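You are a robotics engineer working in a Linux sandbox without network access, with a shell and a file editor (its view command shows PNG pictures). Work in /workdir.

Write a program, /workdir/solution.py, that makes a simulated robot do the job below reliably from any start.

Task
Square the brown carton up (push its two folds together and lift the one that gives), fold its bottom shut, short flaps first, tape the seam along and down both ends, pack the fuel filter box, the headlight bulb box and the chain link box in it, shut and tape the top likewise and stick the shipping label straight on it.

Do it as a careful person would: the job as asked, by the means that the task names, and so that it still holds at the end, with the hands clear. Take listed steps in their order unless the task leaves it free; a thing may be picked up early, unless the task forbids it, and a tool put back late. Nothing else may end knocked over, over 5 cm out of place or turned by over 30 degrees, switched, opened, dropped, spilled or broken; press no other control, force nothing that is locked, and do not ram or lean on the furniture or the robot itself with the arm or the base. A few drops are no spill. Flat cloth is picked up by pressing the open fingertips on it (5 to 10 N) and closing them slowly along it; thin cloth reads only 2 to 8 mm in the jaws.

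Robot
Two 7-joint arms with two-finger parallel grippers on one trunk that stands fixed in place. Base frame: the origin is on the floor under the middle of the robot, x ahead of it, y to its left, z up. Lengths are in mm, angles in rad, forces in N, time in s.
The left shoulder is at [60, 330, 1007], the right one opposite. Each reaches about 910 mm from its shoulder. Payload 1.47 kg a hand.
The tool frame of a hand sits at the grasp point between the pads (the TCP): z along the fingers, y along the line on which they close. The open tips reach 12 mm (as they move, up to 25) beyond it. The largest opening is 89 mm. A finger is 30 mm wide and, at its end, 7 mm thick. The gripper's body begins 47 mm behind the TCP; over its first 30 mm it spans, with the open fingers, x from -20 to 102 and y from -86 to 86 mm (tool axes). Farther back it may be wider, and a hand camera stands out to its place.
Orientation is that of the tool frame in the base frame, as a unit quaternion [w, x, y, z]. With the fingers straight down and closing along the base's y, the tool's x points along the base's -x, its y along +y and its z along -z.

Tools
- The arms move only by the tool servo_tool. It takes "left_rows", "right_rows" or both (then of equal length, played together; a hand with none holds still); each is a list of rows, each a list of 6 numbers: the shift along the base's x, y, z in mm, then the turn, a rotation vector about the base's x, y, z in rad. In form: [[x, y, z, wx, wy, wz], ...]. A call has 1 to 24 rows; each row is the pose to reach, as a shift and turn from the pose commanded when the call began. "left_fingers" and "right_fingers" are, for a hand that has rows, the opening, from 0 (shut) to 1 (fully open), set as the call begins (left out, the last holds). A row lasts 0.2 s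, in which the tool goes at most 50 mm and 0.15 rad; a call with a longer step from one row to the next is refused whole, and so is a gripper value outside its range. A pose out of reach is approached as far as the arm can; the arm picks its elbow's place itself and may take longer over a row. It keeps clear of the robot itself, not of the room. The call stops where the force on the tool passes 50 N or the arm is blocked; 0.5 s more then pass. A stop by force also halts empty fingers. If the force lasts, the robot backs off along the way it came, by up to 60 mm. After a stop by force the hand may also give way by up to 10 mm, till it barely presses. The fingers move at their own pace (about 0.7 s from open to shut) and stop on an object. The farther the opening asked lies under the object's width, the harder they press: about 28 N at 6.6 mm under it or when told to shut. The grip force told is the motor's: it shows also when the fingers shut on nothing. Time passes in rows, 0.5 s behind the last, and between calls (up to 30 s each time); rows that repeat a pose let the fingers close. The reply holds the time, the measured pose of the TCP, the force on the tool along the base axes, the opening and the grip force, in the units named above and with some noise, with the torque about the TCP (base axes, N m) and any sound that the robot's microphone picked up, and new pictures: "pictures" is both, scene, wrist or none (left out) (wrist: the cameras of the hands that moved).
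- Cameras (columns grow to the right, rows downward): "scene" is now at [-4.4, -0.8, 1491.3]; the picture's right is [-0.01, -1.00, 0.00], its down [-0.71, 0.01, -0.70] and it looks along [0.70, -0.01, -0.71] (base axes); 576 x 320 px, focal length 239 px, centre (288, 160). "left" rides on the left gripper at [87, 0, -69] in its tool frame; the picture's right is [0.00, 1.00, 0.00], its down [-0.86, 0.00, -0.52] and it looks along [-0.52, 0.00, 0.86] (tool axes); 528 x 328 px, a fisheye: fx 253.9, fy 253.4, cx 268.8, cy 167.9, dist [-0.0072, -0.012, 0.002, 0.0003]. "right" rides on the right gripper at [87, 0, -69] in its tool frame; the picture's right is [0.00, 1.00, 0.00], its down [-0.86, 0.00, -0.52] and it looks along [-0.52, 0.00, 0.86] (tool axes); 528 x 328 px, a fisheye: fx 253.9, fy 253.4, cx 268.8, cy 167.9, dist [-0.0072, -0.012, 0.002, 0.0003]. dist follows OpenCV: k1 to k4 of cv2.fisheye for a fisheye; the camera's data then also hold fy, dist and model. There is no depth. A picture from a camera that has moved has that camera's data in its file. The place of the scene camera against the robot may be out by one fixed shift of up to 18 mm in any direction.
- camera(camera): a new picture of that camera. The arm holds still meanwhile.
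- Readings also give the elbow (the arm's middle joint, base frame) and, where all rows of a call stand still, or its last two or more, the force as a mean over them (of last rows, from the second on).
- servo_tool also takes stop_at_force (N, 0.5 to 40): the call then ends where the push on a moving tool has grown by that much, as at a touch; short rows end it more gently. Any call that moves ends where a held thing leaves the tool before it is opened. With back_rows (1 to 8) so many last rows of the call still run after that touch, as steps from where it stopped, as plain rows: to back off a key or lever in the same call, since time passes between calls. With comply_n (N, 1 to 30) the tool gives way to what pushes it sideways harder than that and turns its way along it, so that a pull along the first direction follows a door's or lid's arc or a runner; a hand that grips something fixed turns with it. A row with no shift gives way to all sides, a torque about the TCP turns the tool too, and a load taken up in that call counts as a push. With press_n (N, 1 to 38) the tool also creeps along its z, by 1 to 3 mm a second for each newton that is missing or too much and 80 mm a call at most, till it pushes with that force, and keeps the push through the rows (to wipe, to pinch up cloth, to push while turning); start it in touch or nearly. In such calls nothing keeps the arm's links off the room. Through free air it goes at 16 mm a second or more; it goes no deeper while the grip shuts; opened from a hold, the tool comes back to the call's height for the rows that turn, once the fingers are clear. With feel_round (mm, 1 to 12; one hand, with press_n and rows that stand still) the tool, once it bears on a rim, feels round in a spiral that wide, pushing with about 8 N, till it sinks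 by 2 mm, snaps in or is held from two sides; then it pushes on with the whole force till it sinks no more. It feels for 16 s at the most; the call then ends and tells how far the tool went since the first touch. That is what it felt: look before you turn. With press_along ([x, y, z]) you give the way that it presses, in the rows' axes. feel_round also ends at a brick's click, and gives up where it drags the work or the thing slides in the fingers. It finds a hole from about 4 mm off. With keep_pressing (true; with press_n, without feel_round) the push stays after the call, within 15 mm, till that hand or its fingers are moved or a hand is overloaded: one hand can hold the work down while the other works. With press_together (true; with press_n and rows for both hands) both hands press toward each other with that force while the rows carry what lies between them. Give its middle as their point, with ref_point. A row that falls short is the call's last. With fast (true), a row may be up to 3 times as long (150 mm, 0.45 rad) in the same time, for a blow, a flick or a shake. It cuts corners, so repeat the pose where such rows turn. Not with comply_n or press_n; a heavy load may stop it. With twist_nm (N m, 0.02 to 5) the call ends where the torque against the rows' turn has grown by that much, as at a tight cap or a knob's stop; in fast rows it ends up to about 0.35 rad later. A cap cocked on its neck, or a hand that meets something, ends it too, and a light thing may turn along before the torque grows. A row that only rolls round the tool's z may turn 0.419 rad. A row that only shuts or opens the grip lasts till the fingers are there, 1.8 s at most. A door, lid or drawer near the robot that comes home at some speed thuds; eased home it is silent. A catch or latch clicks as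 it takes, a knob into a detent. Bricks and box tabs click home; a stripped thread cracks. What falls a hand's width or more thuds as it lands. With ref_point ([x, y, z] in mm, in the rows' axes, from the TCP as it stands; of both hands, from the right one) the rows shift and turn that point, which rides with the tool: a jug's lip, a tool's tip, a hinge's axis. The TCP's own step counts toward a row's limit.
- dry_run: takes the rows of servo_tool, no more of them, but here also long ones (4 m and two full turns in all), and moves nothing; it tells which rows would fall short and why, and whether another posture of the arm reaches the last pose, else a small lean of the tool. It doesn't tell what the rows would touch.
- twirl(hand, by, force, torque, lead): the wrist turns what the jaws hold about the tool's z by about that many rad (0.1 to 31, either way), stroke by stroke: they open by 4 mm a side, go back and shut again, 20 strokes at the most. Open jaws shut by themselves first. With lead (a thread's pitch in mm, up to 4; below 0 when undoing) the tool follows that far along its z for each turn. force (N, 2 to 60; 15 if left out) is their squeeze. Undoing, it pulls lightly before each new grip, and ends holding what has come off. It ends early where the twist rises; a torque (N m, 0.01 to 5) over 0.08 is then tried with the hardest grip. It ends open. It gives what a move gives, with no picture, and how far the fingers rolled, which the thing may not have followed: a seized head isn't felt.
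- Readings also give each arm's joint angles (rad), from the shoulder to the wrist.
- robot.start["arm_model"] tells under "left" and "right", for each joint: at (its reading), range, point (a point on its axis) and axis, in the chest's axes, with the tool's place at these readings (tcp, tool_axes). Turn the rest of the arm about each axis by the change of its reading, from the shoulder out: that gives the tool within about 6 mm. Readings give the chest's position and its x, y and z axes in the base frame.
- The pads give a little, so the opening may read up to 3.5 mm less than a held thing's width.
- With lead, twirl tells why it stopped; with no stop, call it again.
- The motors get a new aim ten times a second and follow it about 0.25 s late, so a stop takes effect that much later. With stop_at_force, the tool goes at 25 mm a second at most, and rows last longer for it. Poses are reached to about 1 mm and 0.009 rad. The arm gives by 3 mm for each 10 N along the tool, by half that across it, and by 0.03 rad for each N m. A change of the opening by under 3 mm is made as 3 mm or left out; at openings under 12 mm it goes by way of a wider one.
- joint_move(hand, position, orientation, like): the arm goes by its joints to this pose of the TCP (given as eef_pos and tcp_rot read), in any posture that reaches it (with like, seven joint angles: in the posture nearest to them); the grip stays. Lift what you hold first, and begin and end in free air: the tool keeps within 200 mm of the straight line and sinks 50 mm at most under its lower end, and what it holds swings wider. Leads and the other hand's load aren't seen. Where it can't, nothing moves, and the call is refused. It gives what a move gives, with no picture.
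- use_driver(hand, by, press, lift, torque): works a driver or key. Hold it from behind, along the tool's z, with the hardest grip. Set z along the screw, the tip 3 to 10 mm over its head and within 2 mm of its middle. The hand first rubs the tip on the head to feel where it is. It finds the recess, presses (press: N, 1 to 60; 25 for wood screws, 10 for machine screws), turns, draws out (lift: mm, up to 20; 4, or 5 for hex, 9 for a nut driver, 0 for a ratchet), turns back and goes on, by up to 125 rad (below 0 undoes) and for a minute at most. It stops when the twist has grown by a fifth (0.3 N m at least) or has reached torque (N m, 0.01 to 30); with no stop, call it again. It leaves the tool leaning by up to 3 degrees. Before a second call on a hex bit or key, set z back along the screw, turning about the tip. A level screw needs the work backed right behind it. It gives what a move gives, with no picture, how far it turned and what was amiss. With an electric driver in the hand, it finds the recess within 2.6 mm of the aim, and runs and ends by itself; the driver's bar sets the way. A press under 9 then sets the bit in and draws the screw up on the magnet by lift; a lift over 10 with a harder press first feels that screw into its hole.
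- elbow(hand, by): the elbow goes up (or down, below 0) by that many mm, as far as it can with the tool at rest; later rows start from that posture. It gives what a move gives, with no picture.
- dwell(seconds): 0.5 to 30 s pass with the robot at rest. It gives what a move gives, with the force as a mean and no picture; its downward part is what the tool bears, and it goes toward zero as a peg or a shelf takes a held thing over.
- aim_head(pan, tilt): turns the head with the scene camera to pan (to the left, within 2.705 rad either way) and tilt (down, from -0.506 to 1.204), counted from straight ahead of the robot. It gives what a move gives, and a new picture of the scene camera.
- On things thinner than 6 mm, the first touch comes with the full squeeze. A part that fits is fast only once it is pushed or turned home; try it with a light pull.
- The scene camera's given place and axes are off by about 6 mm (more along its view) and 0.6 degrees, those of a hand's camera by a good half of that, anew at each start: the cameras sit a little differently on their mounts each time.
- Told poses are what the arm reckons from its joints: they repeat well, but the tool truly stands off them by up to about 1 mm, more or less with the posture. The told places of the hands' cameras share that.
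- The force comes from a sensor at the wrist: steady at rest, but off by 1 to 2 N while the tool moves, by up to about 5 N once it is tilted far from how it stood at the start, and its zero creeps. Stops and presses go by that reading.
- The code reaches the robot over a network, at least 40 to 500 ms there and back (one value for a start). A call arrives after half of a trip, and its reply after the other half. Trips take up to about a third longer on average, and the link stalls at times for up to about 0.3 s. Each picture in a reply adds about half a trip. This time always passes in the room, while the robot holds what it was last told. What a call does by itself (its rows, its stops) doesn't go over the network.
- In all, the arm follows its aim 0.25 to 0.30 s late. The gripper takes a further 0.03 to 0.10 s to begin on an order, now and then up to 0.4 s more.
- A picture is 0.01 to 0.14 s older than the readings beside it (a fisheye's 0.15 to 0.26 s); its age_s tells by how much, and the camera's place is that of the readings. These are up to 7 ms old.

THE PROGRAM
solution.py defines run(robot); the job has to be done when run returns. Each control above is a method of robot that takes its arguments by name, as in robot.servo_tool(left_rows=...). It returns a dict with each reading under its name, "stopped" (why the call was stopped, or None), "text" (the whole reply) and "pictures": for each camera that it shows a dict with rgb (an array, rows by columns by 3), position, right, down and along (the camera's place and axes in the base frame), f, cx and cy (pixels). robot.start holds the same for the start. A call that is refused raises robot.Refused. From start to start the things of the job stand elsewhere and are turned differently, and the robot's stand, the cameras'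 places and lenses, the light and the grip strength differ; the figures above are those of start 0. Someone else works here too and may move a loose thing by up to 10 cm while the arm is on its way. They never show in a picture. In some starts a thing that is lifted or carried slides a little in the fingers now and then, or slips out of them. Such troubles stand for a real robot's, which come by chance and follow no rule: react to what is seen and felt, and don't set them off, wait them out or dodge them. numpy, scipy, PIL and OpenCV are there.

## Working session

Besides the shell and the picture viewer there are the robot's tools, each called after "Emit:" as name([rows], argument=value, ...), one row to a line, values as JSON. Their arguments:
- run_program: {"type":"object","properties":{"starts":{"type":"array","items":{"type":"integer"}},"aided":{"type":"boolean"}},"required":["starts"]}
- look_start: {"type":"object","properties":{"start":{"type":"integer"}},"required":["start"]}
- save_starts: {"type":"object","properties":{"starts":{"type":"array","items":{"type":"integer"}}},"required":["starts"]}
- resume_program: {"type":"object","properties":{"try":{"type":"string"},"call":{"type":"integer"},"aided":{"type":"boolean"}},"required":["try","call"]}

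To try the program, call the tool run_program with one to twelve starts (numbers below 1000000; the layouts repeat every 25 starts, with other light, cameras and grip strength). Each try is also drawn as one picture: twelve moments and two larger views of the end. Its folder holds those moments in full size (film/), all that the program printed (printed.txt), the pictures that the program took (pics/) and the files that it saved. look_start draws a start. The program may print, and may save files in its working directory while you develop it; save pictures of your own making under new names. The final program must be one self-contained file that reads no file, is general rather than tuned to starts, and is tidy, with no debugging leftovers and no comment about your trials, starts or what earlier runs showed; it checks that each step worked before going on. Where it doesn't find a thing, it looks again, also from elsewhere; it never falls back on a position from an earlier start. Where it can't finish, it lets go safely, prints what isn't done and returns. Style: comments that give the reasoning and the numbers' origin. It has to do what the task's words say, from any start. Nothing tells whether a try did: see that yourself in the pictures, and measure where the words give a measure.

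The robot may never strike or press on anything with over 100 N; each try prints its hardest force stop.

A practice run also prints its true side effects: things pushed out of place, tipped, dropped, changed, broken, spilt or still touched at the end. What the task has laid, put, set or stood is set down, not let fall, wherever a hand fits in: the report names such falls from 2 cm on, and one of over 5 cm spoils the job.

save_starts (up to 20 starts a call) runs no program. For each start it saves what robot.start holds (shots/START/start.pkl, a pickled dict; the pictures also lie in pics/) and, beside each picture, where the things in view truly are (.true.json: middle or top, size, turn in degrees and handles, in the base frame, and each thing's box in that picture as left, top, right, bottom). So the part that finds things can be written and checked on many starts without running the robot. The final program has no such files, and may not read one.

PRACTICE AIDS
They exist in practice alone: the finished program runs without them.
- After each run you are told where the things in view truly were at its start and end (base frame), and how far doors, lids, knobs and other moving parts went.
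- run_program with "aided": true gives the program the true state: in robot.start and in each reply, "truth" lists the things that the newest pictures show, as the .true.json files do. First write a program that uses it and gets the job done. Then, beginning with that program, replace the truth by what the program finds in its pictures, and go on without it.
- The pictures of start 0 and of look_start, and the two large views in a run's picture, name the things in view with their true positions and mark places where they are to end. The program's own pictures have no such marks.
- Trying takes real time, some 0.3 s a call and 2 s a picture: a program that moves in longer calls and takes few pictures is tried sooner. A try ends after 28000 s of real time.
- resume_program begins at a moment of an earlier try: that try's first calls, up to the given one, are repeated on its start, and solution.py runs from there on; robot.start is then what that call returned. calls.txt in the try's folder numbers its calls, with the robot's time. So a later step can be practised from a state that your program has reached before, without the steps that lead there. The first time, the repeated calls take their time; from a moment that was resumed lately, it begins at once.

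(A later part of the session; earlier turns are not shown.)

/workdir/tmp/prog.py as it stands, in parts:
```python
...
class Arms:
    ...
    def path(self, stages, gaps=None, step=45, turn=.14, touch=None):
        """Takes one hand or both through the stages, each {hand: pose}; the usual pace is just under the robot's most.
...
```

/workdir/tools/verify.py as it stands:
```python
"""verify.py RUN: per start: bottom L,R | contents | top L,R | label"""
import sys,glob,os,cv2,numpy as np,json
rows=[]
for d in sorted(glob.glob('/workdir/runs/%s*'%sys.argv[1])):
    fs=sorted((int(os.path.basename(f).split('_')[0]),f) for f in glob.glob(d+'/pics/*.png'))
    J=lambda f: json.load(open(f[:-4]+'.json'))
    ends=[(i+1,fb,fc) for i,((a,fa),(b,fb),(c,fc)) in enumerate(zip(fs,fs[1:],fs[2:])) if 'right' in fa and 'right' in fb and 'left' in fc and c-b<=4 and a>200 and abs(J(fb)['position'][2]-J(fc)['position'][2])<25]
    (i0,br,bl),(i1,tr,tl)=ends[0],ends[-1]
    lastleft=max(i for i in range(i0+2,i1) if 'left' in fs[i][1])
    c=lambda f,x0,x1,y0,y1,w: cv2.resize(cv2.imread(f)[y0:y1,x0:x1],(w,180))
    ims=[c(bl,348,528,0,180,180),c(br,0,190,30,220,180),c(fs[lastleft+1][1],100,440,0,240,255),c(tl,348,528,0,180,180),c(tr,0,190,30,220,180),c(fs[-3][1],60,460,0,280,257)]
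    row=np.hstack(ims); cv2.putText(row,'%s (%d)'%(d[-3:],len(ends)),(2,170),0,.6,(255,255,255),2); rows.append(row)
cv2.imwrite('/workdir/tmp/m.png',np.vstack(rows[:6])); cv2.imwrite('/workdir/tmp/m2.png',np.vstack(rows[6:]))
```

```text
truly, at the start (base frame, mm): brown carton middle [550.0, -185.0, 802.0], turned -90.0 degrees; fuel filter box middle [477.0, 179.0, 822.0], turned -147.0 degrees; brown carton inside top [508.0, -185.0, 878.0], turned -90.0 degrees; headlight bulb box middle [433.0, 63.0, 820.0], turned -59.0 degrees; chain link box middle [627.0, 164.0, 814.0], turned -51.0 degrees; shipping label middle [622.0, 40.0, 875.0], turned -90.0 degrees; brown carton left bottom flap middle [468.0, -155.0, 808.0], turned to 0.0 degrees (shut 90.0, open 0.0); brown carton front bottom flap middle [464.0, -185.0, 802.0], turned to 0.0 degrees (shut 90.0, open 0.0); brown carton back bottom flap middle [464.0, -335.0, 811.0], turned to 0.0 degrees (shut 90.0, open 0.0); brown carton left wall middle [550.0, -155.0, 808.0], turned to 2.0 degrees (shut 90.0, open 0.0); brown carton back wall middle [550.0, -335.0, 811.0], turned to 178.0 degrees (shut 90.0, open 0.0); brown carton left top flap middle [632.0, -155.0, 808.0], turned to 0.0 degrees (shut 90.0, open 0.0); brown carton front top flap middle [636.0, -185.0, 802.0], turned to 0.0 degrees (shut 90.0, open 0.0); brown carton back top flap middle [636.0, -335.0, 811.0], turned to 0.0 degrees (shut 90.0, open 0.0); label stand middle [640.0, 40.0, 837.0], turned -90.0 degrees
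truly, at the end (base frame, mm): brown carton middle [523.0, -182.0, 850.0], turned -86.0 degrees; shipping label middle [479.0, -187.0, 901.0], turned -175.0 degrees; label stand middle [640.0, 40.0, 837.0], turned -90.0 degrees; red tape gun middle [551.0, -577.0, 829.0], turned 8.0 degrees; brown carton left top flap middle [443.0, -120.0, 894.0], turned to 89.7 degrees (shut 90.0, open 0.0); brown carton left wall middle [439.0, -82.0, 850.0], turned to 88.4 degrees (shut 90.0, open 0.0); brown carton front top flap middle [485.0, -184.0, 899.0], turned to 89.2 degrees (shut 90.0, open 0.0); brown carton left bottom flap middle [443.0, -120.0, 805.0], turned to 89.7 degrees (shut 90.0, open 0.0); brown carton back top flap middle [408.0, -193.0, 898.0], turned to 89.7 degrees (shut 90.0, open 0.0); brown carton right wall middle [454.0, -295.0, 850.0], turned to 88.4 degrees (shut 90.0, open 0.0); brown carton right top flap middle [450.0, -257.0, 894.0], turned to 89.7 degrees (shut 90.0, open 0.0); brown carton back wall middle [370.0, -196.0, 850.0], turned to 91.6 degrees (shut 90.0, open 0.0)
truly, parts that move: brown carton left bottom flap turns from 90 (shut) to 0 (open) degrees: 0 at the start, 0 to 90 on the way, 89.7 at the end; brown carton front bottom flap turns from 90 (shut) to 0 (open) degrees: 0 at the start, 0 to 90.3 on the way, 90 at the end; brown carton back bottom flap turns from 90 (shut) to 0 (open) degrees: 0 at the start, 0 to 90.3 on the way, 90 at the end; brown carton left wall turns from 90 (shut) to 0 (open) degrees: 2 at the start, 2 to 135 on the way, 88.4 at the end; brown carton back wall turns from 90 (shut) to 0 (open) degrees: 178 at the start, 45 to 178 on the way, 91.6 at the end; brown carton left top flap turns from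 90 (shut) to 0 (open) degrees: 0 at the start, 0 to 90 on the way, 89.7 at the end; brown carton front top flap turns from 90 (shut) to 0 (open) degrees: 0 at the start, -0.7 to 90.3 on the way, 89.2 at the end; brown carton back top flap turns from 90 (shut) to 0 (open) degrees: 0 at the start, -0.7 to 90.3 on the way, 89.7 at the end
Could not tape the top: the right hand has lost its load
Could not tape the top: stopped in row 1 (left hand): the held thing left the tool; the commanded pose is now the measured one
Could not tape the top: the tape does not run along the seam and down both ends
The carton is packed, taped and labelled.

start 178: the program ran to its end; ended at 1285 s after 626 calls; force stops 0; side effects: none; picture: runs/074_start178/film.png
truly, at the start (base frame, mm): fuel filter box middle [561.0, -47.0, 822.0], turned 6.0 degrees; brown carton inside top [641.0, -180.0, 878.0], turned -93.0 degrees; headlight bulb box middle [510.0, 111.0, 820.0], turned 143.0 degrees; chain link box middle [615.0, 76.0, 814.0], turned 151.0 degrees; shipping label middle [719.0, 104.0, 875.0], turned -88.0 degrees; brown carton left bottom flap middle [602.0, -147.0, 808.0], turned to 0.0 degrees (shut 90.0, open 0.0); brown carton front bottom flap middle [596.0, -177.0, 802.0], turned to 0.0 degrees (shut 90.0, open 0.0); brown carton back bottom flap middle [588.0, -327.0, 811.0], turned to 0.0 degrees (shut 90.0, open 0.0); brown carton left wall middle [684.0, -152.0, 808.0], turned to 2.0 degrees (shut 90.0, open 0.0)
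truly, at the end (base frame, mm): brown carton middle [625.0, -180.0, 850.0], turned -90.0 degrees; shipping label middle [580.0, -178.0, 900.0], turned -180.0 degrees; brown carton left wall middle [549.0, -73.0, 850.0], turned to 90.1 degrees (shut 90.0, open 0.0); red tape gun middle [657.0, -540.0, 829.0], turned 14.0 degrees; label stand middle [737.0, 105.0, 837.0], turned -88.0 degrees; brown carton back top flap middle [510.0, -179.0, 898.0], turned to 89.8 degrees (shut 90.0, open 0.0); brown carton left bottom flap middle [549.0, -111.0, 805.0], turned to 89.7 degrees (shut 90.0, open 0.0); brown carton front top flap middle [587.0, -180.0, 898.0], turned to 89.9 degrees (shut 90.0, open 0.0); brown carton right wall middle [548.0, -286.0, 850.0], turned to 90.1 degrees (shut 90.0, open 0.0); brown carton right top flap middle [548.0, -248.0, 894.0], turned to 89.7 degrees (shut 90.0, open 0.0); brown carton back wall middle [472.0, -179.0, 850.0], turned to 89.9 degrees (shut 90.0, open 0.0)
truly, parts that move: brown carton left bottom flap turns from 90 (shut) to 0 (open) degrees: 0 at the start, 0 to 90 on the way, 89.7 at the end; brown carton front bottom flap turns from 90 (shut) to 0 (open) degrees: 0 at the start, 0 to 90.3 on the way, 90 at the end; brown carton back bottom flap turns from 90 (shut) to 0 (open) degrees: 0 at the start, 0 to 90.3 on the way, 90 at the end; brown carton left wall turns from 90 (shut) to 0 (open) degrees: 2 at the start, 2 to 135 on the way, 90.1 at the end; brown carton back wall turns from 90 (shut) to 0 (open) degrees: 178 at the start, 45 to 178 on the way, 89.9 at the end; brown carton back top flap turns from 90 (shut) to 0 (open) degrees: 0 at the start, -1.1 to 90.3 on the way, 89.8 at the end; brown carton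 left top flap turns from 90 (shut) to 0 (open) degrees: 0 at the start, 0 to 90 on the way, 89.7 at the end; brown carton front top flap turns from 90 (shut) to 0 (open) degrees: 0 at the start, -1 to 90.3 on the way, 89.9 at the end
The carton is packed, taped and labelled.

start 179: the program ran to its end; ended at 1192 s after 619 calls; force stops 0; side effects: none; picture: runs/074_start179/film.png
truly, at the start (base frame, mm): fuel filter box middle [557.0, 306.0, 822.0], turned -136.0 degrees; brown carton inside top [548.0, -104.0, 878.0], turned -117.0 degrees; headlight bulb box middle [463.0, 43.0, 820.0], turned -10.0 degrees; chain link box middle [549.0, 84.0, 814.0], turned 83.0 degrees; shipping label middle [646.0, 83.0, 875.0], turned -71.0 degrees; brown carton back bottom flap middle [440.0, -217.0, 811.0], turned to 0.0 degrees (shut 90.0, open 0.0); brown carton right bottom flap middle [430.0, -246.0, 804.0], turned to -0.0 degrees (shut 90.0, open 0.0); brown carton front bottom flap middle [509.0, -84.0, 802.0], turned to 0.0 degrees (shut 90.0, open 0.0); brown carton left bottom flap middle [526.0, -59.0, 808.0], turned to 0.0 degrees (shut 90.0, open 0.0); brown carton back wall middle [517.0, -257.0, 811.0], turned to 178.0 degrees (shut 90.0, open 0.0); brown carton left wall middle [600.0, -97.0, 808.0], turned to 2.0 degrees (shut 90.0, open 0.0); brown carton back top flap middle [594.0, -296.0, 811.0], turned to 0.0 degrees (shut 90.0, open 0.0); label stand middle [663.0, 89.0, 837.0], turned -71.0 degrees; brown carton front top flap middle [663.0, -163.0, 802.0], turned to 0.0 degrees (shut 90.0, open 0.0); brown carton left top flap middle [673.0, -134.0, 808.0], turned to 0.0 degrees (shut 90.0, open 0.0)
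truly, at the end (base frame, mm): brown carton middle [587.0, -178.0, 850.0], turned -90.0 degrees; brown carton inside top [510.0, -178.0, 808.0], turned -90.0 degrees; shipping label middle [543.0, -178.0, 900.0], turned -180.0 degrees; label stand middle [663.0, 89.0, 837.0], turned -71.0 degrees; brown carton left top flap middle [511.0, -111.0, 894.0], turned to 89.7 degrees (shut 90.0, open 0.0); brown carton left wall middle [510.0, -73.0, 850.0], turned to 88.3 degrees (shut 90.0, open 0.0); red tape gun middle [577.0, -483.0, 829.0], turned 3.0 degrees; brown carton right top flap middle [509.0, -249.0, 894.0], turned to 89.7 degrees (shut 90.0, open 0.0); brown carton right wall middle [510.0, -287.0, 850.0], turned to 88.3 degrees (shut 90.0, open 0.0); brown carton front top flap middle [549.0, -178.0, 898.0], turned to 89.9 degrees (shut 90.0, open 0.0); brown carton back top flap middle [471.0, -182.0, 898.0], turned to 89.9 degrees (shut 90.0, open 0.0); brown carton back wall middle [433.0, -182.0, 850.0], turned to 91.7 degrees (shut 90.0, open 0.0)
truly, parts that move: brown carton back bottom flap turns from 90 (shut) to 0 (open) degrees: 0 at the start, 0 to 90.3 on the way, 90 at the end; brown carton right bottom flap turns from 90 (shut) to 0 (open) degrees: -0 at the start, -0 to 90.6 on the way, 89.7 at the end; brown carton front bottom flap turns from 90 (shut) to 0 (open) degrees: 0 at the start, 0 to 90.3 on the way, 90 at the end; brown carton left bottom flap turns from 90 (shut) to 0 (open) degrees: 0 at the start, 0 to 90.1 on the way, 89.7 at the end; brown carton back wall turns from 90 (shut) to 0 (open) degrees: 178 at the start, 45 to 178 on the way, 91.7 at the end; brown carton left wall turns from 90 (shut) to 0 (open) degrees: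 2 at the start, 2 to 135 on the way, 88.3 at the end; brown carton back top flap turns from 90 (shut) to 0 (open) degrees: 0 at the start, -1.5 to 90.3 on the way, 89.9 at the end; brown carton front top flap turns from 90 (shut) to 0 (open) degrees: 0 at the start, -1.5 to 90.3 on the way, 89.9 at the end
Could not pack the chain link box: stopped in row 6 (left hand): the held thing left the tool; the commanded pose is now the measured one
The carton is packed, taped and labelled.

start 180: the program ran to its end; ended at 1068 s after 602 calls; force stops 0; side effects: none; picture: runs/074_start180/film.png
truly, at the start (base frame, mm): brown carton middle [593.0, -232.0, 802.0], turned -103.0 degrees; fuel filter box middle [438.0, -33.0, 822.0], turned -86.0 degrees; brown carton inside top [552.0, -222.0, 878.0], turned -103.0 degrees; headlight bulb box middle [535.0, 8.0, 820.0], turned 92.0 degrees; chain link box middle [520.0, 163.0, 814.0], turned -2.0 degrees; shipping label middle [651.0, 123.0, 875.0], turned -110.0 degrees; brown carton front bottom flap middle [509.0, -213.0, 802.0], turned to 0.0 degrees (shut 90.0, open 0.0); brown carton left bottom flap middle [519.0, -184.0, 808.0], turned to 0.0 degrees (shut 90.0, open 0.0); brown carton back bottom flap middle [476.0, -359.0, 811.0], turned to 0.0 degrees (shut 90.0, open 0.0); label stand middle [668.0, 117.0, 837.0], turned -110.0 degrees; brown carton left wall middle [600.0, -202.0, 808.0], turned to 2.0 degrees (shut 90.0, open 0.0); brown carton back wall middle [561.0, -378.0, 811.0], turned to 178.0 degrees (shut 90.0, open 0.0); brown carton left top flap middle [680.0, -220.0, 808.0], turned to 0.0 degrees (shut 90.0, open 0.0); brown carton front top flap middle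 [678.0, -250.0, 802.0], turned to 0.0 degrees (shut 90.0, open 0.0); brown carton back top flap middle [645.0, -397.0, 811.0], turned to 0.0 degrees (shut 90.0, open 0.0)
truly, at the end (base frame, mm): brown carton middle [604.0, -212.0, 850.0], turned -91.0 degrees; shipping label middle [558.0, -211.0, 900.0], turned 179.0 degrees; label stand middle [668.0, 117.0, 837.0], turned -110.0 degrees; red tape gun middle [613.0, -582.0, 829.0], turned -6.0 degrees; brown carton left wall middle [529.0, -103.0, 850.0], turned to 90.0 degrees (shut 90.0, open 0.0); brown carton left top flap middle [529.0, -142.0, 894.0], turned to 89.7 degrees (shut 90.0, open 0.0); brown carton right wall middle [525.0, -317.0, 850.0], turned to 90.0 degrees (shut 90.0, open 0.0); brown carton right top flap middle [526.0, -279.0, 894.0], turned to 89.7 degrees (shut 90.0, open 0.0); brown carton back top flap middle [489.0, -209.0, 898.0], turned to 90.0 degrees (shut 90.0, open 0.0); brown carton front top flap middle [566.0, -211.0, 898.0], turned to 90.0 degrees (shut 90.0, open 0.0); brown carton back wall middle [451.0, -209.0, 850.0], turned to 90.0 degrees (shut 90.0, open 0.0)
truly, parts that move: brown carton front bottom flap turns from 90 (shut) to 0 (open) degrees: 0 at the start, 0 to 90.3 on the way, 90 at the end; brown carton left bottom flap turns from 90 (shut) to 0 (open) degrees: 0 at the start, 0 to 90 on the way, 89.7 at the end; brown carton back bottom flap turns from 90 (shut) to 0 (open) degrees: 0 at the start, 0 to 90.3 on the way, 90 at the end; brown carton left wall turns from 90 (shut) to 0 (open) degrees: 2 at the start, 2 to 135 on the way, 90 at the end; brown carton back wall turns from 90 (shut) to 0 (open) degrees: 178 at the start, 45 to 178 on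 the way, 90 at the end; brown carton left top flap turns from 90 (shut) to 0 (open) degrees: 0 at the start, 0 to 90 on the way, 89.7 at the end; brown carton front top flap turns from 90 (shut) to 0 (open) degrees: 0 at the start, -0.8 to 90.3 on the way, 90 at the end; brown carton back top flap turns from 90 (shut) to 0 (open) degrees: 0 at the start, -0.7 to 90.3 on the way, 90 at the end
The carton is packed, taped and labelled.

start 181: the program ran to its end; ended at 1022 s after 598 calls; force stops 0; side effects: none; picture: runs/074_start181/film.png
truly, at the start (base frame, mm): brown carton middle [441.0, -175.0, 802.0], turned -86.0 degrees; fuel filter box middle [438.0, 32.0, 822.0], turned -36.0 degrees; brown carton inside top [399.0, -178.0, 878.0], turned -86.0 degrees; headlight bulb box middle [487.0, 199.0, 820.0], turned -63.0 degrees; chain link box middle [584.0, 283.0, 814.0], turned 147.0 degrees; shipping label middle [597.0, 61.0, 875.0], turned -98.0 degrees; brown carton back bottom flap middle [364.0, -330.0, 811.0], turned to 0.0 degrees (shut 90.0, open 0.0); brown carton back wall middle [451.0, -325.0, 811.0], turned to 178.0 degrees (shut 90.0, open 0.0); brown carton front bottom flap middle [355.0, -181.0, 802.0], turned to 0.0 degrees (shut 90.0, open 0.0); brown carton left bottom flap middle [357.0, -150.0, 808.0], turned to 0.0 degrees (shut 90.0, open 0.0); brown carton left wall middle [439.0, -145.0, 808.0], turned to 2.0 degrees (shut 90.0, open 0.0); brown carton back top flap middle [537.0, -319.0, 811.0], turned to 0.0 degrees (shut 90.0, open 0.0); brown carton left top flap middle [521.0, -140.0, 808.0], turned to 0.0 degrees (shut 90.0, open 0.0); brown carton front top flap middle [527.0, -170.0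, 802.0], turned to 0.0 degrees (shut 90.0, open 0.0); label stand middle [615.0, 59.0, 837.0], turned -98.0 degrees; red tape gun middle [543.0, -518.0, 829.0], turned 13.0 degrees
truly, at the end (base frame, mm): brown carton middle [575.0, -189.0, 850.0], turned -91.0 degrees; shipping label middle [529.0, -187.0, 900.0], turned -180.0 degrees; label stand middle [615.0, 59.0, 837.0], turned -98.0 degrees; red tape gun middle [537.0, -516.0, 829.0], turned 12.0 degrees; brown carton left top flap middle [499.0, -121.0, 894.0], turned to 89.7 degrees (shut 90.0, open 0.0); brown carton left wall middle [499.0, -83.0, 850.0], turned to 88.8 degrees (shut 90.0, open 0.0); brown carton right wall middle [497.0, -297.0, 850.0], turned to 88.8 degrees (shut 90.0, open 0.0); brown carton front top flap middle [537.0, -189.0, 898.0], turned to 90.0 degrees (shut 90.0, open 0.0); brown carton right top flap middle [497.0, -259.0, 894.0], turned to 89.7 degrees (shut 90.0, open 0.0); brown carton left bottom flap middle [499.0, -121.0, 805.0], turned to 89.7 degrees (shut 90.0, open 0.0); brown carton back top flap middle [459.0, -191.0, 898.0], turned to 89.9 degrees (shut 90.0, open 0.0); brown carton back wall middle [421.0, -191.0, 850.0], turned to 91.2 degrees (shut 90.0, open 0.0)
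truly, parts that move: brown carton back bottom flap turns from 90 (shut) to 0 (open) degrees: 0 at the start, 0 to 90.3 on the way, 90 at the end; brown carton back wall turns from 90 (shut) to 0 (open) degrees: 178 at the start, 45 to 178 on the way, 91.2 at the end; brown carton front bottom flap turns from 90 (shut) to 0 (open) degrees: 0 at the start, 0 to 90.3 on the way, 90 at the end; brown carton left bottom flap turns from 90 (shut) to 0 (open) degrees: 0 at the start, 0 to 90 on the way, 89.7 at the end; brown carton left wall turns from 90 (shut) to 0 (open) degrees: 2 at the start, 2 to 135 on the way, 88.8 at the end; brown carton back top flap turns from 90 (shut) to 0 (open) degrees: 0 at the start, -1.1 to 90.3 on the way, 89.9 at the end; brown carton left top flap turns from 90 (shut) to 0 (open) degrees: 0 at the start, 0 to 90 on the way, 89.7 at the end; brown carton front top flap turns from 90 (shut) to 0 (open) degrees: 0 at the start, -1.1 to 90.3 on the way, 90 at the end
The carton is packed, taped and labelled.

start 182: the program ran to its end; ended at 1204 s after 645 calls; force stops 0; side effects: none; picture: runs/074_start182/film.png
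truly, at the start (base frame, mm): fuel filter box middle [661.0, 73.0, 822.0], turned 120.0 degrees; brown carton inside top [608.0, -285.0, 878.0], turned -90.0 degrees; headlight bulb box middle [519.0, -46.0, 820.0], turned -167.0 degrees; chain link box middle [628.0, -64.0, 814.0], turned -168.0 degrees; shipping label middle [722.0, -60.0, 875.0], turned -90.0 degrees; brown carton front bottom flap middle [564.0, -285.0, 802.0], turned to 0.0 degrees (shut 90.0, open 0.0); brown carton left bottom flap middle [568.0, -255.0, 808.0], turned to 0.0 degrees (shut 90.0, open 0.0); brown carton back bottom flap middle [564.0, -435.0, 811.0], turned to 0.0 degrees (shut 90.0, open 0.0); brown carton right bottom flap middle [568.0, -465.0, 804.0], turned to -0.0 degrees (shut 90.0, open 0.0); brown carton left wall middle [650.0, -255.0, 808.0], turned to 2.0 degrees (shut 90.0, open 0.0); brown carton back wall middle [650.0, -435.0, 811.0], turned to 178.0 degrees (shut 90.0, open 0.0); brown carton left top flap middle [732.0, -255.0, 808.0], turned to 0.0 degrees (shut 90.0, open 0.0); brown carton front top flap middle [736.0, -285.0, 802.0], turned to 0.0 degrees (shut 90.0, open 0.0); brown carton back top flap middle [736.0, -435.0, 811.0], turned to 0.0 degrees (shut 90.0, open 0.0); label stand middle [740.0, -60.0, 837.0], turned -90.0 degrees
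truly, at the end (base frame, mm): brown carton middle [628.0, -212.0, 850.0], turned -92.0 degrees; shipping label middle [581.0, -211.0, 900.0], turned 175.0 degrees; red tape gun middle [653.0, -678.0, 829.0], turned 10.0 degrees; brown carton left wall middle [554.0, -103.0, 850.0], turned to 90.0 degrees (shut 90.0, open 0.0); brown carton left top flap middle [553.0, -141.0, 894.0], turned to 89.7 degrees (shut 90.0, open 0.0); label stand middle [740.0, -60.0, 837.0], turned -90.0 degrees; brown carton back top flap middle [512.0, -209.0, 898.0], turned to 89.9 degrees (shut 90.0, open 0.0); brown carton front top flap middle [590.0, -211.0, 898.0], turned to 90.0 degrees (shut 90.0, open 0.0); brown carton back wall middle [474.0, -208.0, 850.0], turned to 90.0 degrees (shut 90.0, open 0.0); brown carton right top flap middle [549.0, -279.0, 894.0], turned to 89.7 degrees (shut 90.0, open 0.0)
truly, parts that move: brown carton front bottom flap turns from 90 (shut) to 0 (open) degrees: 0 at the start, 0 to 90.3 on the way, 90 at the end; brown carton left bottom flap turns from 90 (shut) to 0 (open) degrees: 0 at the start, 0 to 90 on the way, 89.7 at the end; brown carton back bottom flap turns from 90 (shut) to 0 (open) degrees: 0 at the start, 0 to 90.3 on the way, 90 at the end; brown carton right bottom flap turns from 90 (shut) to 0 (open) degrees: -0 at the start, -0 to 90 on the way, 89.7 at the end; brown carton left wall turns from 90 (shut) to 0 (open) degrees: 2 at the start, 2 to 135 on the way, 90 at the end; brown carton back wall turns from 90 (shut) to 0 (open) degrees: 178 at the start, 45 to 178 on the way, 90 at the end; brown carton left top flap turns from 90 (shut) to 0 (open) degrees: 0 at the start, 0 to 90 on the way, 89.7 at the end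; brown carton front top flap turns from 90 (shut) to 0 (open) degrees: 0 at the start, -1.5 to 90.3 on the way, 90 at the end
Could not pack the chain link box: the fingers met something above the chain link box
The carton is packed, taped and labelled.

start 183: the program ran to its end; ended at 1174 s after 607 calls; force stops 0; side effects: none; picture: runs/074_start183/film.png
truly, at the start (base frame, mm): brown carton middle [521.0, -246.0, 802.0], turned -80.0 degrees; fuel filter box middle [423.0, -24.0, 822.0], turned 92.0 degrees; brown carton inside top [480.0, -254.0, 878.0], turned -80.0 degrees; headlight bulb box middle [546.0, 152.0, 820.0], turned 146.0 degrees; chain link box middle [512.0, 27.0, 814.0], turned 145.0 degrees; shipping label middle [617.0, -7.0, 875.0], turned -83.0 degrees; brown carton left bottom flap middle [435.0, -231.0, 808.0], turned to 0.0 degrees (shut 90.0, open 0.0); brown carton front bottom flap middle [436.0, -262.0, 802.0], turned to 0.0 degrees (shut 90.0, open 0.0); brown carton back bottom flap middle [463.0, -409.0, 811.0], turned to 0.0 degrees (shut 90.0, open 0.0); brown carton left wall middle [516.0, -217.0, 808.0], turned to 2.0 degrees (shut 90.0, open 0.0); label stand middle [635.0, -4.0, 837.0], turned -83.0 degrees; brown carton back wall middle [548.0, -394.0, 811.0], turned to 178.0 degrees (shut 90.0, open 0.0); brown carton left top flap middle [597.0, -202.0, 808.0], turned to 0.0 degrees (shut 90.0, open 0.0); brown carton front top flap middle [606.0, -231.0, 802.0], turned to 0.0 degrees (shut 90.0, open 0.0); brown carton back top flap middle [633.0, -378.0, 811.0], turned to 0.0 degrees (shut 90.0, open 0.0)
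truly, at the end (base frame, mm): brown carton middle [585.0, -230.0, 850.0], turned -91.0 degrees; shipping label middle [538.0, -230.0, 900.0], turned 179.0 degrees; label stand middle [635.0, -4.0, 837.0], turned -82.0 degrees; red tape gun middle [563.0, -595.0, 829.0], turned 15.0 degrees; brown carton left wall middle [510.0, -123.0, 850.0], turned to 88.6 degrees (shut 90.0, open 0.0); brown carton left top flap middle [510.0, -161.0, 894.0], turned to 89.7 degrees (shut 90.0, open 0.0); brown carton right wall middle [505.0, -337.0, 850.0], turned to 88.6 degrees (shut 90.0, open 0.0); brown carton right top flap middle [505.0, -299.0, 894.0], turned to 89.7 degrees (shut 90.0, open 0.0); brown carton front top flap middle [546.0, -229.0, 898.0], turned to 90.0 degrees (shut 90.0, open 0.0); brown carton back top flap middle [469.0, -231.0, 898.0], turned to 89.9 degrees (shut 90.0, open 0.0); brown carton back wall middle [431.0, -230.0, 850.0], turned to 91.4 degrees (shut 90.0, open 0.0)
truly, parts that move: brown carton left bottom flap turns from 90 (shut) to 0 (open) degrees: 0 at the start, 0 to 90 on the way, 89.7 at the end; brown carton front bottom flap turns from 90 (shut) to 0 (open) degrees: 0 at the start, 0 to 90.3 on the way, 90 at the end; brown carton back bottom flap turns from 90 (shut) to 0 (open) degrees: 0 at the start, 0 to 90.3 on the way, 90 at the end; brown carton left wall turns from 90 (shut) to 0 (open) degrees: 2 at the start, 2 to 135 on the way, 88.6 at the end; brown carton back wall turns from 90 (shut) to 0 (open) degrees: 178 at the start, 45 to 178 on the way, 91.4 at the end; brown carton left top flap turns from 90 (shut) to 0 (open) degrees: 0 at the start, 0 to 90 on the way, 89.7 at the end; brown carton front top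 flap turns from 90 (shut) to 0 (open) degrees: 0 at the start, -1.2 to 90.3 on the way, 90 at the end; brown carton back top flap turns from 90 (shut) to 0 (open) degrees: 0 at the start, -1.2 to 90.3 on the way, 89.9 at the end
The carton is packed, taped and labelled.

start 184: the program ran to its end; ended at 1092 s after 598 calls; force stops 0; side effects: none; picture: runs/074_start184/film.png
truly, at the start (base frame, mm): fuel filter box middle [416.0, -186.0, 822.0], turned 96.0 degrees; brown carton inside top [537.0, -275.0, 879.0], turned -101.0 degrees; headlight bulb box middle [439.0, 32.0, 820.0], turned -156.0 degrees; chain link box middle [444.0, 187.0, 814.0], turned -115.0 degrees; shipping label middle [590.0, 61.0, 875.0], turned -112.0 degrees; brown carton back bottom flap middle [466.0, -414.0, 811.0], turned to 0.0 degrees (shut 90.0, open 0.0); brown carton front bottom flap middle [493.0, -267.0, 802.0], turned to -0.0 degrees (shut 90.0, open 0.0); brown carton left bottom flap middle [503.0, -238.0, 808.0], turned to 0.0 degrees (shut 90.0, open 0.0); label stand middle [607.0, 55.0, 837.0], turned -112.0 degrees; brown carton back wall middle [551.0, -430.0, 811.0], turned to 178.0 degrees (shut 90.0, open 0.0); brown carton left wall middle [584.0, -253.0, 808.0], turned to 2.0 degrees (shut 90.0, open 0.0); brown carton back top flap middle [635.0, -446.0, 811.0], turned to 0.0 degrees (shut 90.0, open 0.0); brown carton left top flap middle [665.0, -268.0, 808.0], turned to 0.0 degrees (shut 90.0, open 0.0); brown carton front top flap middle [663.0, -299.0, 802.0], turned to -0.0 degrees (shut 90.0, open 0.0)
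truly, at the end (base frame, mm): brown carton middle [576.0, -189.0, 850.0], turned -92.0 degrees; shipping label middle [528.0, -191.0, 900.0], turned 179.0 degrees; label stand middle [607.0, 55.0, 837.0], turned -112.0 degrees; brown carton left top flap middle [502.0, -120.0, 894.0], turned to 89.7 degrees (shut 90.0, open 0.0); brown carton left wall middle [502.0, -82.0, 850.0], turned to 88.7 degrees (shut 90.0, open 0.0); red tape gun middle [553.0, -644.0, 829.0], turned 1.0 degrees; brown carton front top flap middle [538.0, -188.0, 898.0], turned to 90.0 degrees (shut 90.0, open 0.0); brown carton back top flap middle [460.0, -189.0, 898.0], turned to 90.0 degrees (shut 90.0, open 0.0); brown carton back wall middle [422.0, -188.0, 850.0], turned to 91.3 degrees (shut 90.0, open 0.0); brown carton right top flap middle [496.0, -257.0, 894.0], turned to 89.7 degrees (shut 90.0, open 0.0); brown carton right wall middle [496.0, -295.0, 850.0], turned to 88.7 degrees (shut 90.0, open 0.0)
truly, parts that move: brown carton back bottom flap turns from 90 (shut) to 0 (open) degrees: 0 at the start, 0 to 90.3 on the way, 90 at the end; brown carton front bottom flap turns from 90 (shut) to 0 (open) degrees: -0 at the start, -0 to 90.3 on the way, 90 at the end; brown carton left bottom flap turns from 90 (shut) to 0 (open) degrees: 0 at the start, 0 to 90 on the way, 89.7 at the end; brown carton back wall turns from 90 (shut) to 0 (open) degrees: 178 at the start, 45 to 178 on the way, 91.3 at the end; brown carton left wall turns from 90 (shut) to 0 (open) degrees: 2 at the start, 2 to 135 on the way, 88.7 at the end; brown carton back top flap turns from 90 (shut) to 0 (open) degrees: 0 at the start, -1.2 to 90.3 on the way, 90 at the end; brown carton left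 top flap turns from 90 (shut) to 0 (open) degrees: 0 at the start, 0 to 90 on the way, 89.7 at the end; brown carton front top flap turns from 90 (shut) to 0 (open) degrees: -0 at the start, -1.1 to 90.3 on the way, 90 at the end
The carton is packed, taped and labelled.

start 186: the program ran to its end; ended at 1126 s after 593 calls; force stops 0; side effects: none; picture: runs/074_start186/film.png
truly, at the start (base frame, mm): fuel filter box middle [581.0, 46.0, 822.0], turned 95.0 degrees; brown carton inside top [608.0, -235.0, 878.0], turned -90.0 degrees; headlight bulb box middle [574.0, 199.0, 820.0], turned -102.0 degrees; chain link box middle [697.0, 135.0, 814.0], turned -109.0 degrees; shipping label middle [722.0, -10.0, 875.0], turned -90.0 degrees; brown carton left bottom flap middle [568.0, -205.0, 808.0], turned to 0.0 degrees (shut 90.0, open 0.0); brown carton front bottom flap middle [564.0, -235.0, 802.0], turned to 0.0 degrees (shut 90.0, open 0.0); brown carton back bottom flap middle [564.0, -385.0, 811.0], turned to 0.0 degrees (shut 90.0, open 0.0); brown carton left wall middle [650.0, -205.0, 808.0], turned to 2.0 degrees (shut 90.0, open 0.0); brown carton right bottom flap middle [568.0, -415.0, 804.0], turned to -0.0 degrees (shut 90.0, open 0.0); brown carton back wall middle [650.0, -385.0, 811.0], turned to 178.0 degrees (shut 90.0, open 0.0); brown carton left top flap middle [732.0, -205.0, 808.0], turned to 0.0 degrees (shut 90.0, open 0.0); brown carton front top flap middle [736.0, -235.0, 802.0], turned to 0.0 degrees (shut 90.0, open 0.0); label stand middle [740.0, -10.0, 837.0], turned -90.0 degrees
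truly, at the end (base frame, mm): brown carton middle [628.0, -199.0, 850.0], turned -91.0 degrees; shipping label middle [585.0, -201.0, 900.0], turned 178.0 degrees; red tape gun middle [653.0, -628.0, 829.0], turned 9.0 degrees; brown carton left wall middle [553.0, -92.0, 850.0], turned to 88.9 degrees (shut 90.0, open 0.0); brown carton left top flap middle [553.0, -130.0, 894.0], turned to 89.7 degrees (shut 90.0, open 0.0); label stand middle [740.0, -10.0, 837.0], turned -90.0 degrees; brown carton back top flap middle [513.0, -200.0, 898.0], turned to 89.9 degrees (shut 90.0, open 0.0); brown carton front top flap middle [590.0, -198.0, 898.0], turned to 90.0 degrees (shut 90.0, open 0.0); brown carton back wall middle [474.0, -199.0, 850.0], turned to 91.1 degrees (shut 90.0, open 0.0); brown carton right wall middle [549.0, -306.0, 850.0], turned to 88.9 degrees (shut 90.0, open 0.0); brown carton right top flap middle [549.0, -268.0, 894.0], turned to 89.7 degrees (shut 90.0, open 0.0)
truly, parts that move: brown carton left bottom flap turns from 90 (shut) to 0 (open) degrees: 0 at the start, 0 to 90 on the way, 89.7 at the end; brown carton front bottom flap turns from 90 (shut) to 0 (open) degrees: 0 at the start, 0 to 90.3 on the way, 90 at the end; brown carton back bottom flap turns from 90 (shut) to 0 (open) degrees: 0 at the start, 0 to 90.3 on the way, 90 at the end; brown carton left wall turns from 90 (shut) to 0 (open) degrees: 2 at the start, 2 to 135 on the way, 88.9 at the end; brown carton right bottom flap turns from 90 (shut) to 0 (open) degrees: -0 at the start, -0 to 90.5 on the way, 89.7 at the end; brown carton back wall turns from 90 (shut) to 0 (open) degrees: 178 at the start, 45 to 178 on the way, 91.1 at the end; brown carton left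 top flap turns from 90 (shut) to 0 (open) degrees: 0 at the start, 0 to 90 on the way, 89.7 at the end; brown carton front top flap turns from 90 (shut) to 0 (open) degrees: 0 at the start, -1.1 to 90.3 on the way, 90 at the end
The carton is packed, taped and labelled.
```

```bash
cd /workdir; python3 tools/verify.py 074
```

```text
(no output)
```

View /workdir/tmp/m.png

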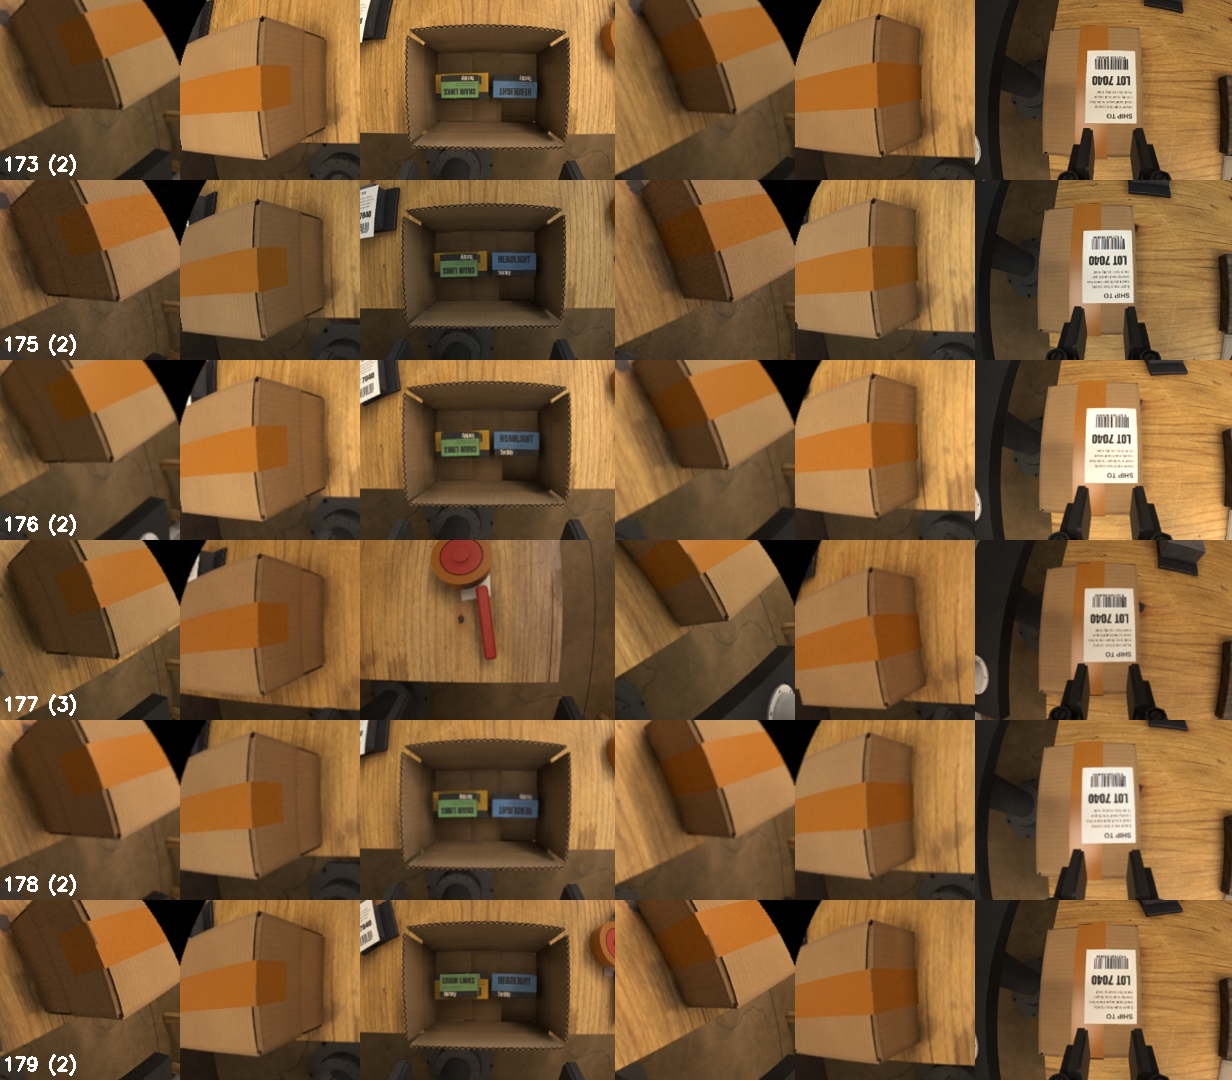

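View /workdir/tmp/m2.png

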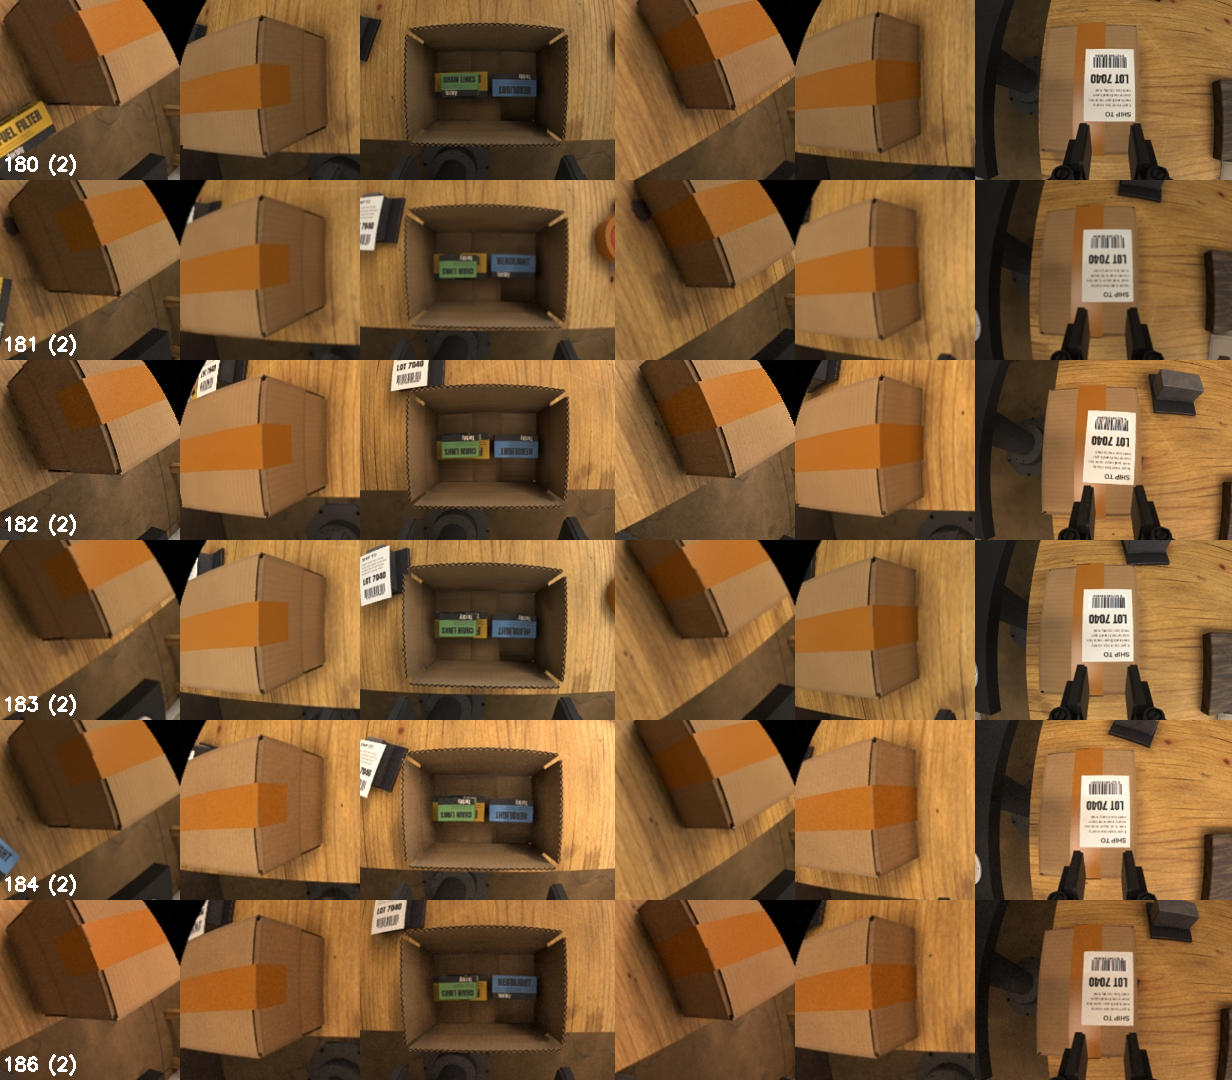

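View /workdir/runs/074_start177/film.png

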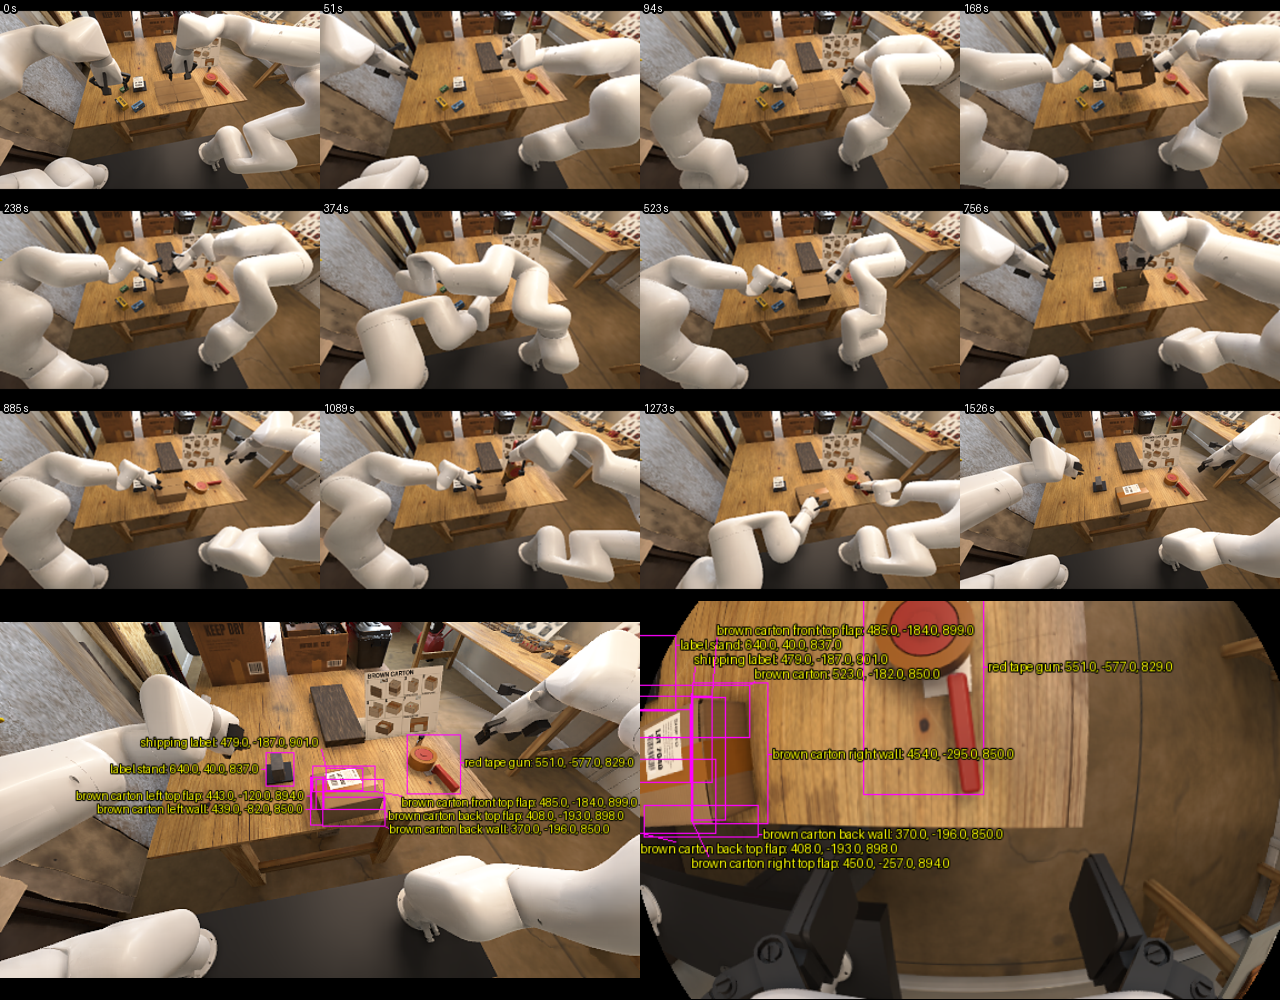

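```bash
cd /workdir; python3 - <<'EOF'
import glob,os,cv2,numpy as np,json,itertools
d='runs/074_start177'
fs=sorted((int(os.path.basename(f).split('_')[0]),f) for f in glob.glob(d+'/pics/*.png'))[3:]
calls=[l.split() for l in open(d+'/calls.txt')]
cams=[c for c in calls if c[-1]=='camera']; print(len(fs),len(cams))
sel=[(int(c[0]),c[1],f) for c,(n,f) in zip(cams,fs) if float(c[1])>750]
ims=[]
for n,t,f in sel[:48]:
    im=cv2.resize(cv2.imread(f),(211,131),interpolation=cv2.INTER_AREA); cv2.putText(im,'%d %ss'%(n,t),(2,12),0,.4,(255,255,255)); ims.append(im)
cv2.imwrite('tmp/m.png',np.vstack([np.hstack((ims+[0*ims[0]]*6)[i:i+6]) for i in range(0,len(ims),6)]))
print(' '.join('%s:%s%s'%(g[0][0],k[0],len(g)) for k,g in ((k,list(g)) for k,g in itertools.groupby([c for c in calls if c[0].isdigit() and 850<float(c[1])<1260 and c[-1]!='dwell'],key=lambda c:c[-1]))))
EOF
```

```text
110 110
452:c1 453:s1 454:j1 456:s14 472:c2 475:s1 476:j1 478:s12 492:c2 495:s1 496:j1 498:s1 500:c1 501:s2 504:c1 505:s3 509:c1 510:j1 512:s1 514:c1 515:s1 517:c1 518:s17 536:c1 537:s1 539:c1 540:s1 542:c1 543:s2 546:c1 547:s6 554:j1 556:s1 558:c2 561:s1 562:j1 564:s1 566:c1 567:s2 570:c1 571:s6 578:c1 579:j1 581:s1 583:c1 584:s1 586:c1 587:s28 615:j1 617:s39 657:c1 658:s1 660:c1 661:s1 663:c1 664:s2 667:c1 668:s6 675:j1 677:s2 679:j1 681:s1 683:c1 684:s1 686:c1 687:s1 689:c1 690:s1 691:j1 693:s1 694:j1 696:s1 698:c2 701:s1 703:c1 704:s1 705:j1 707:s4
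```

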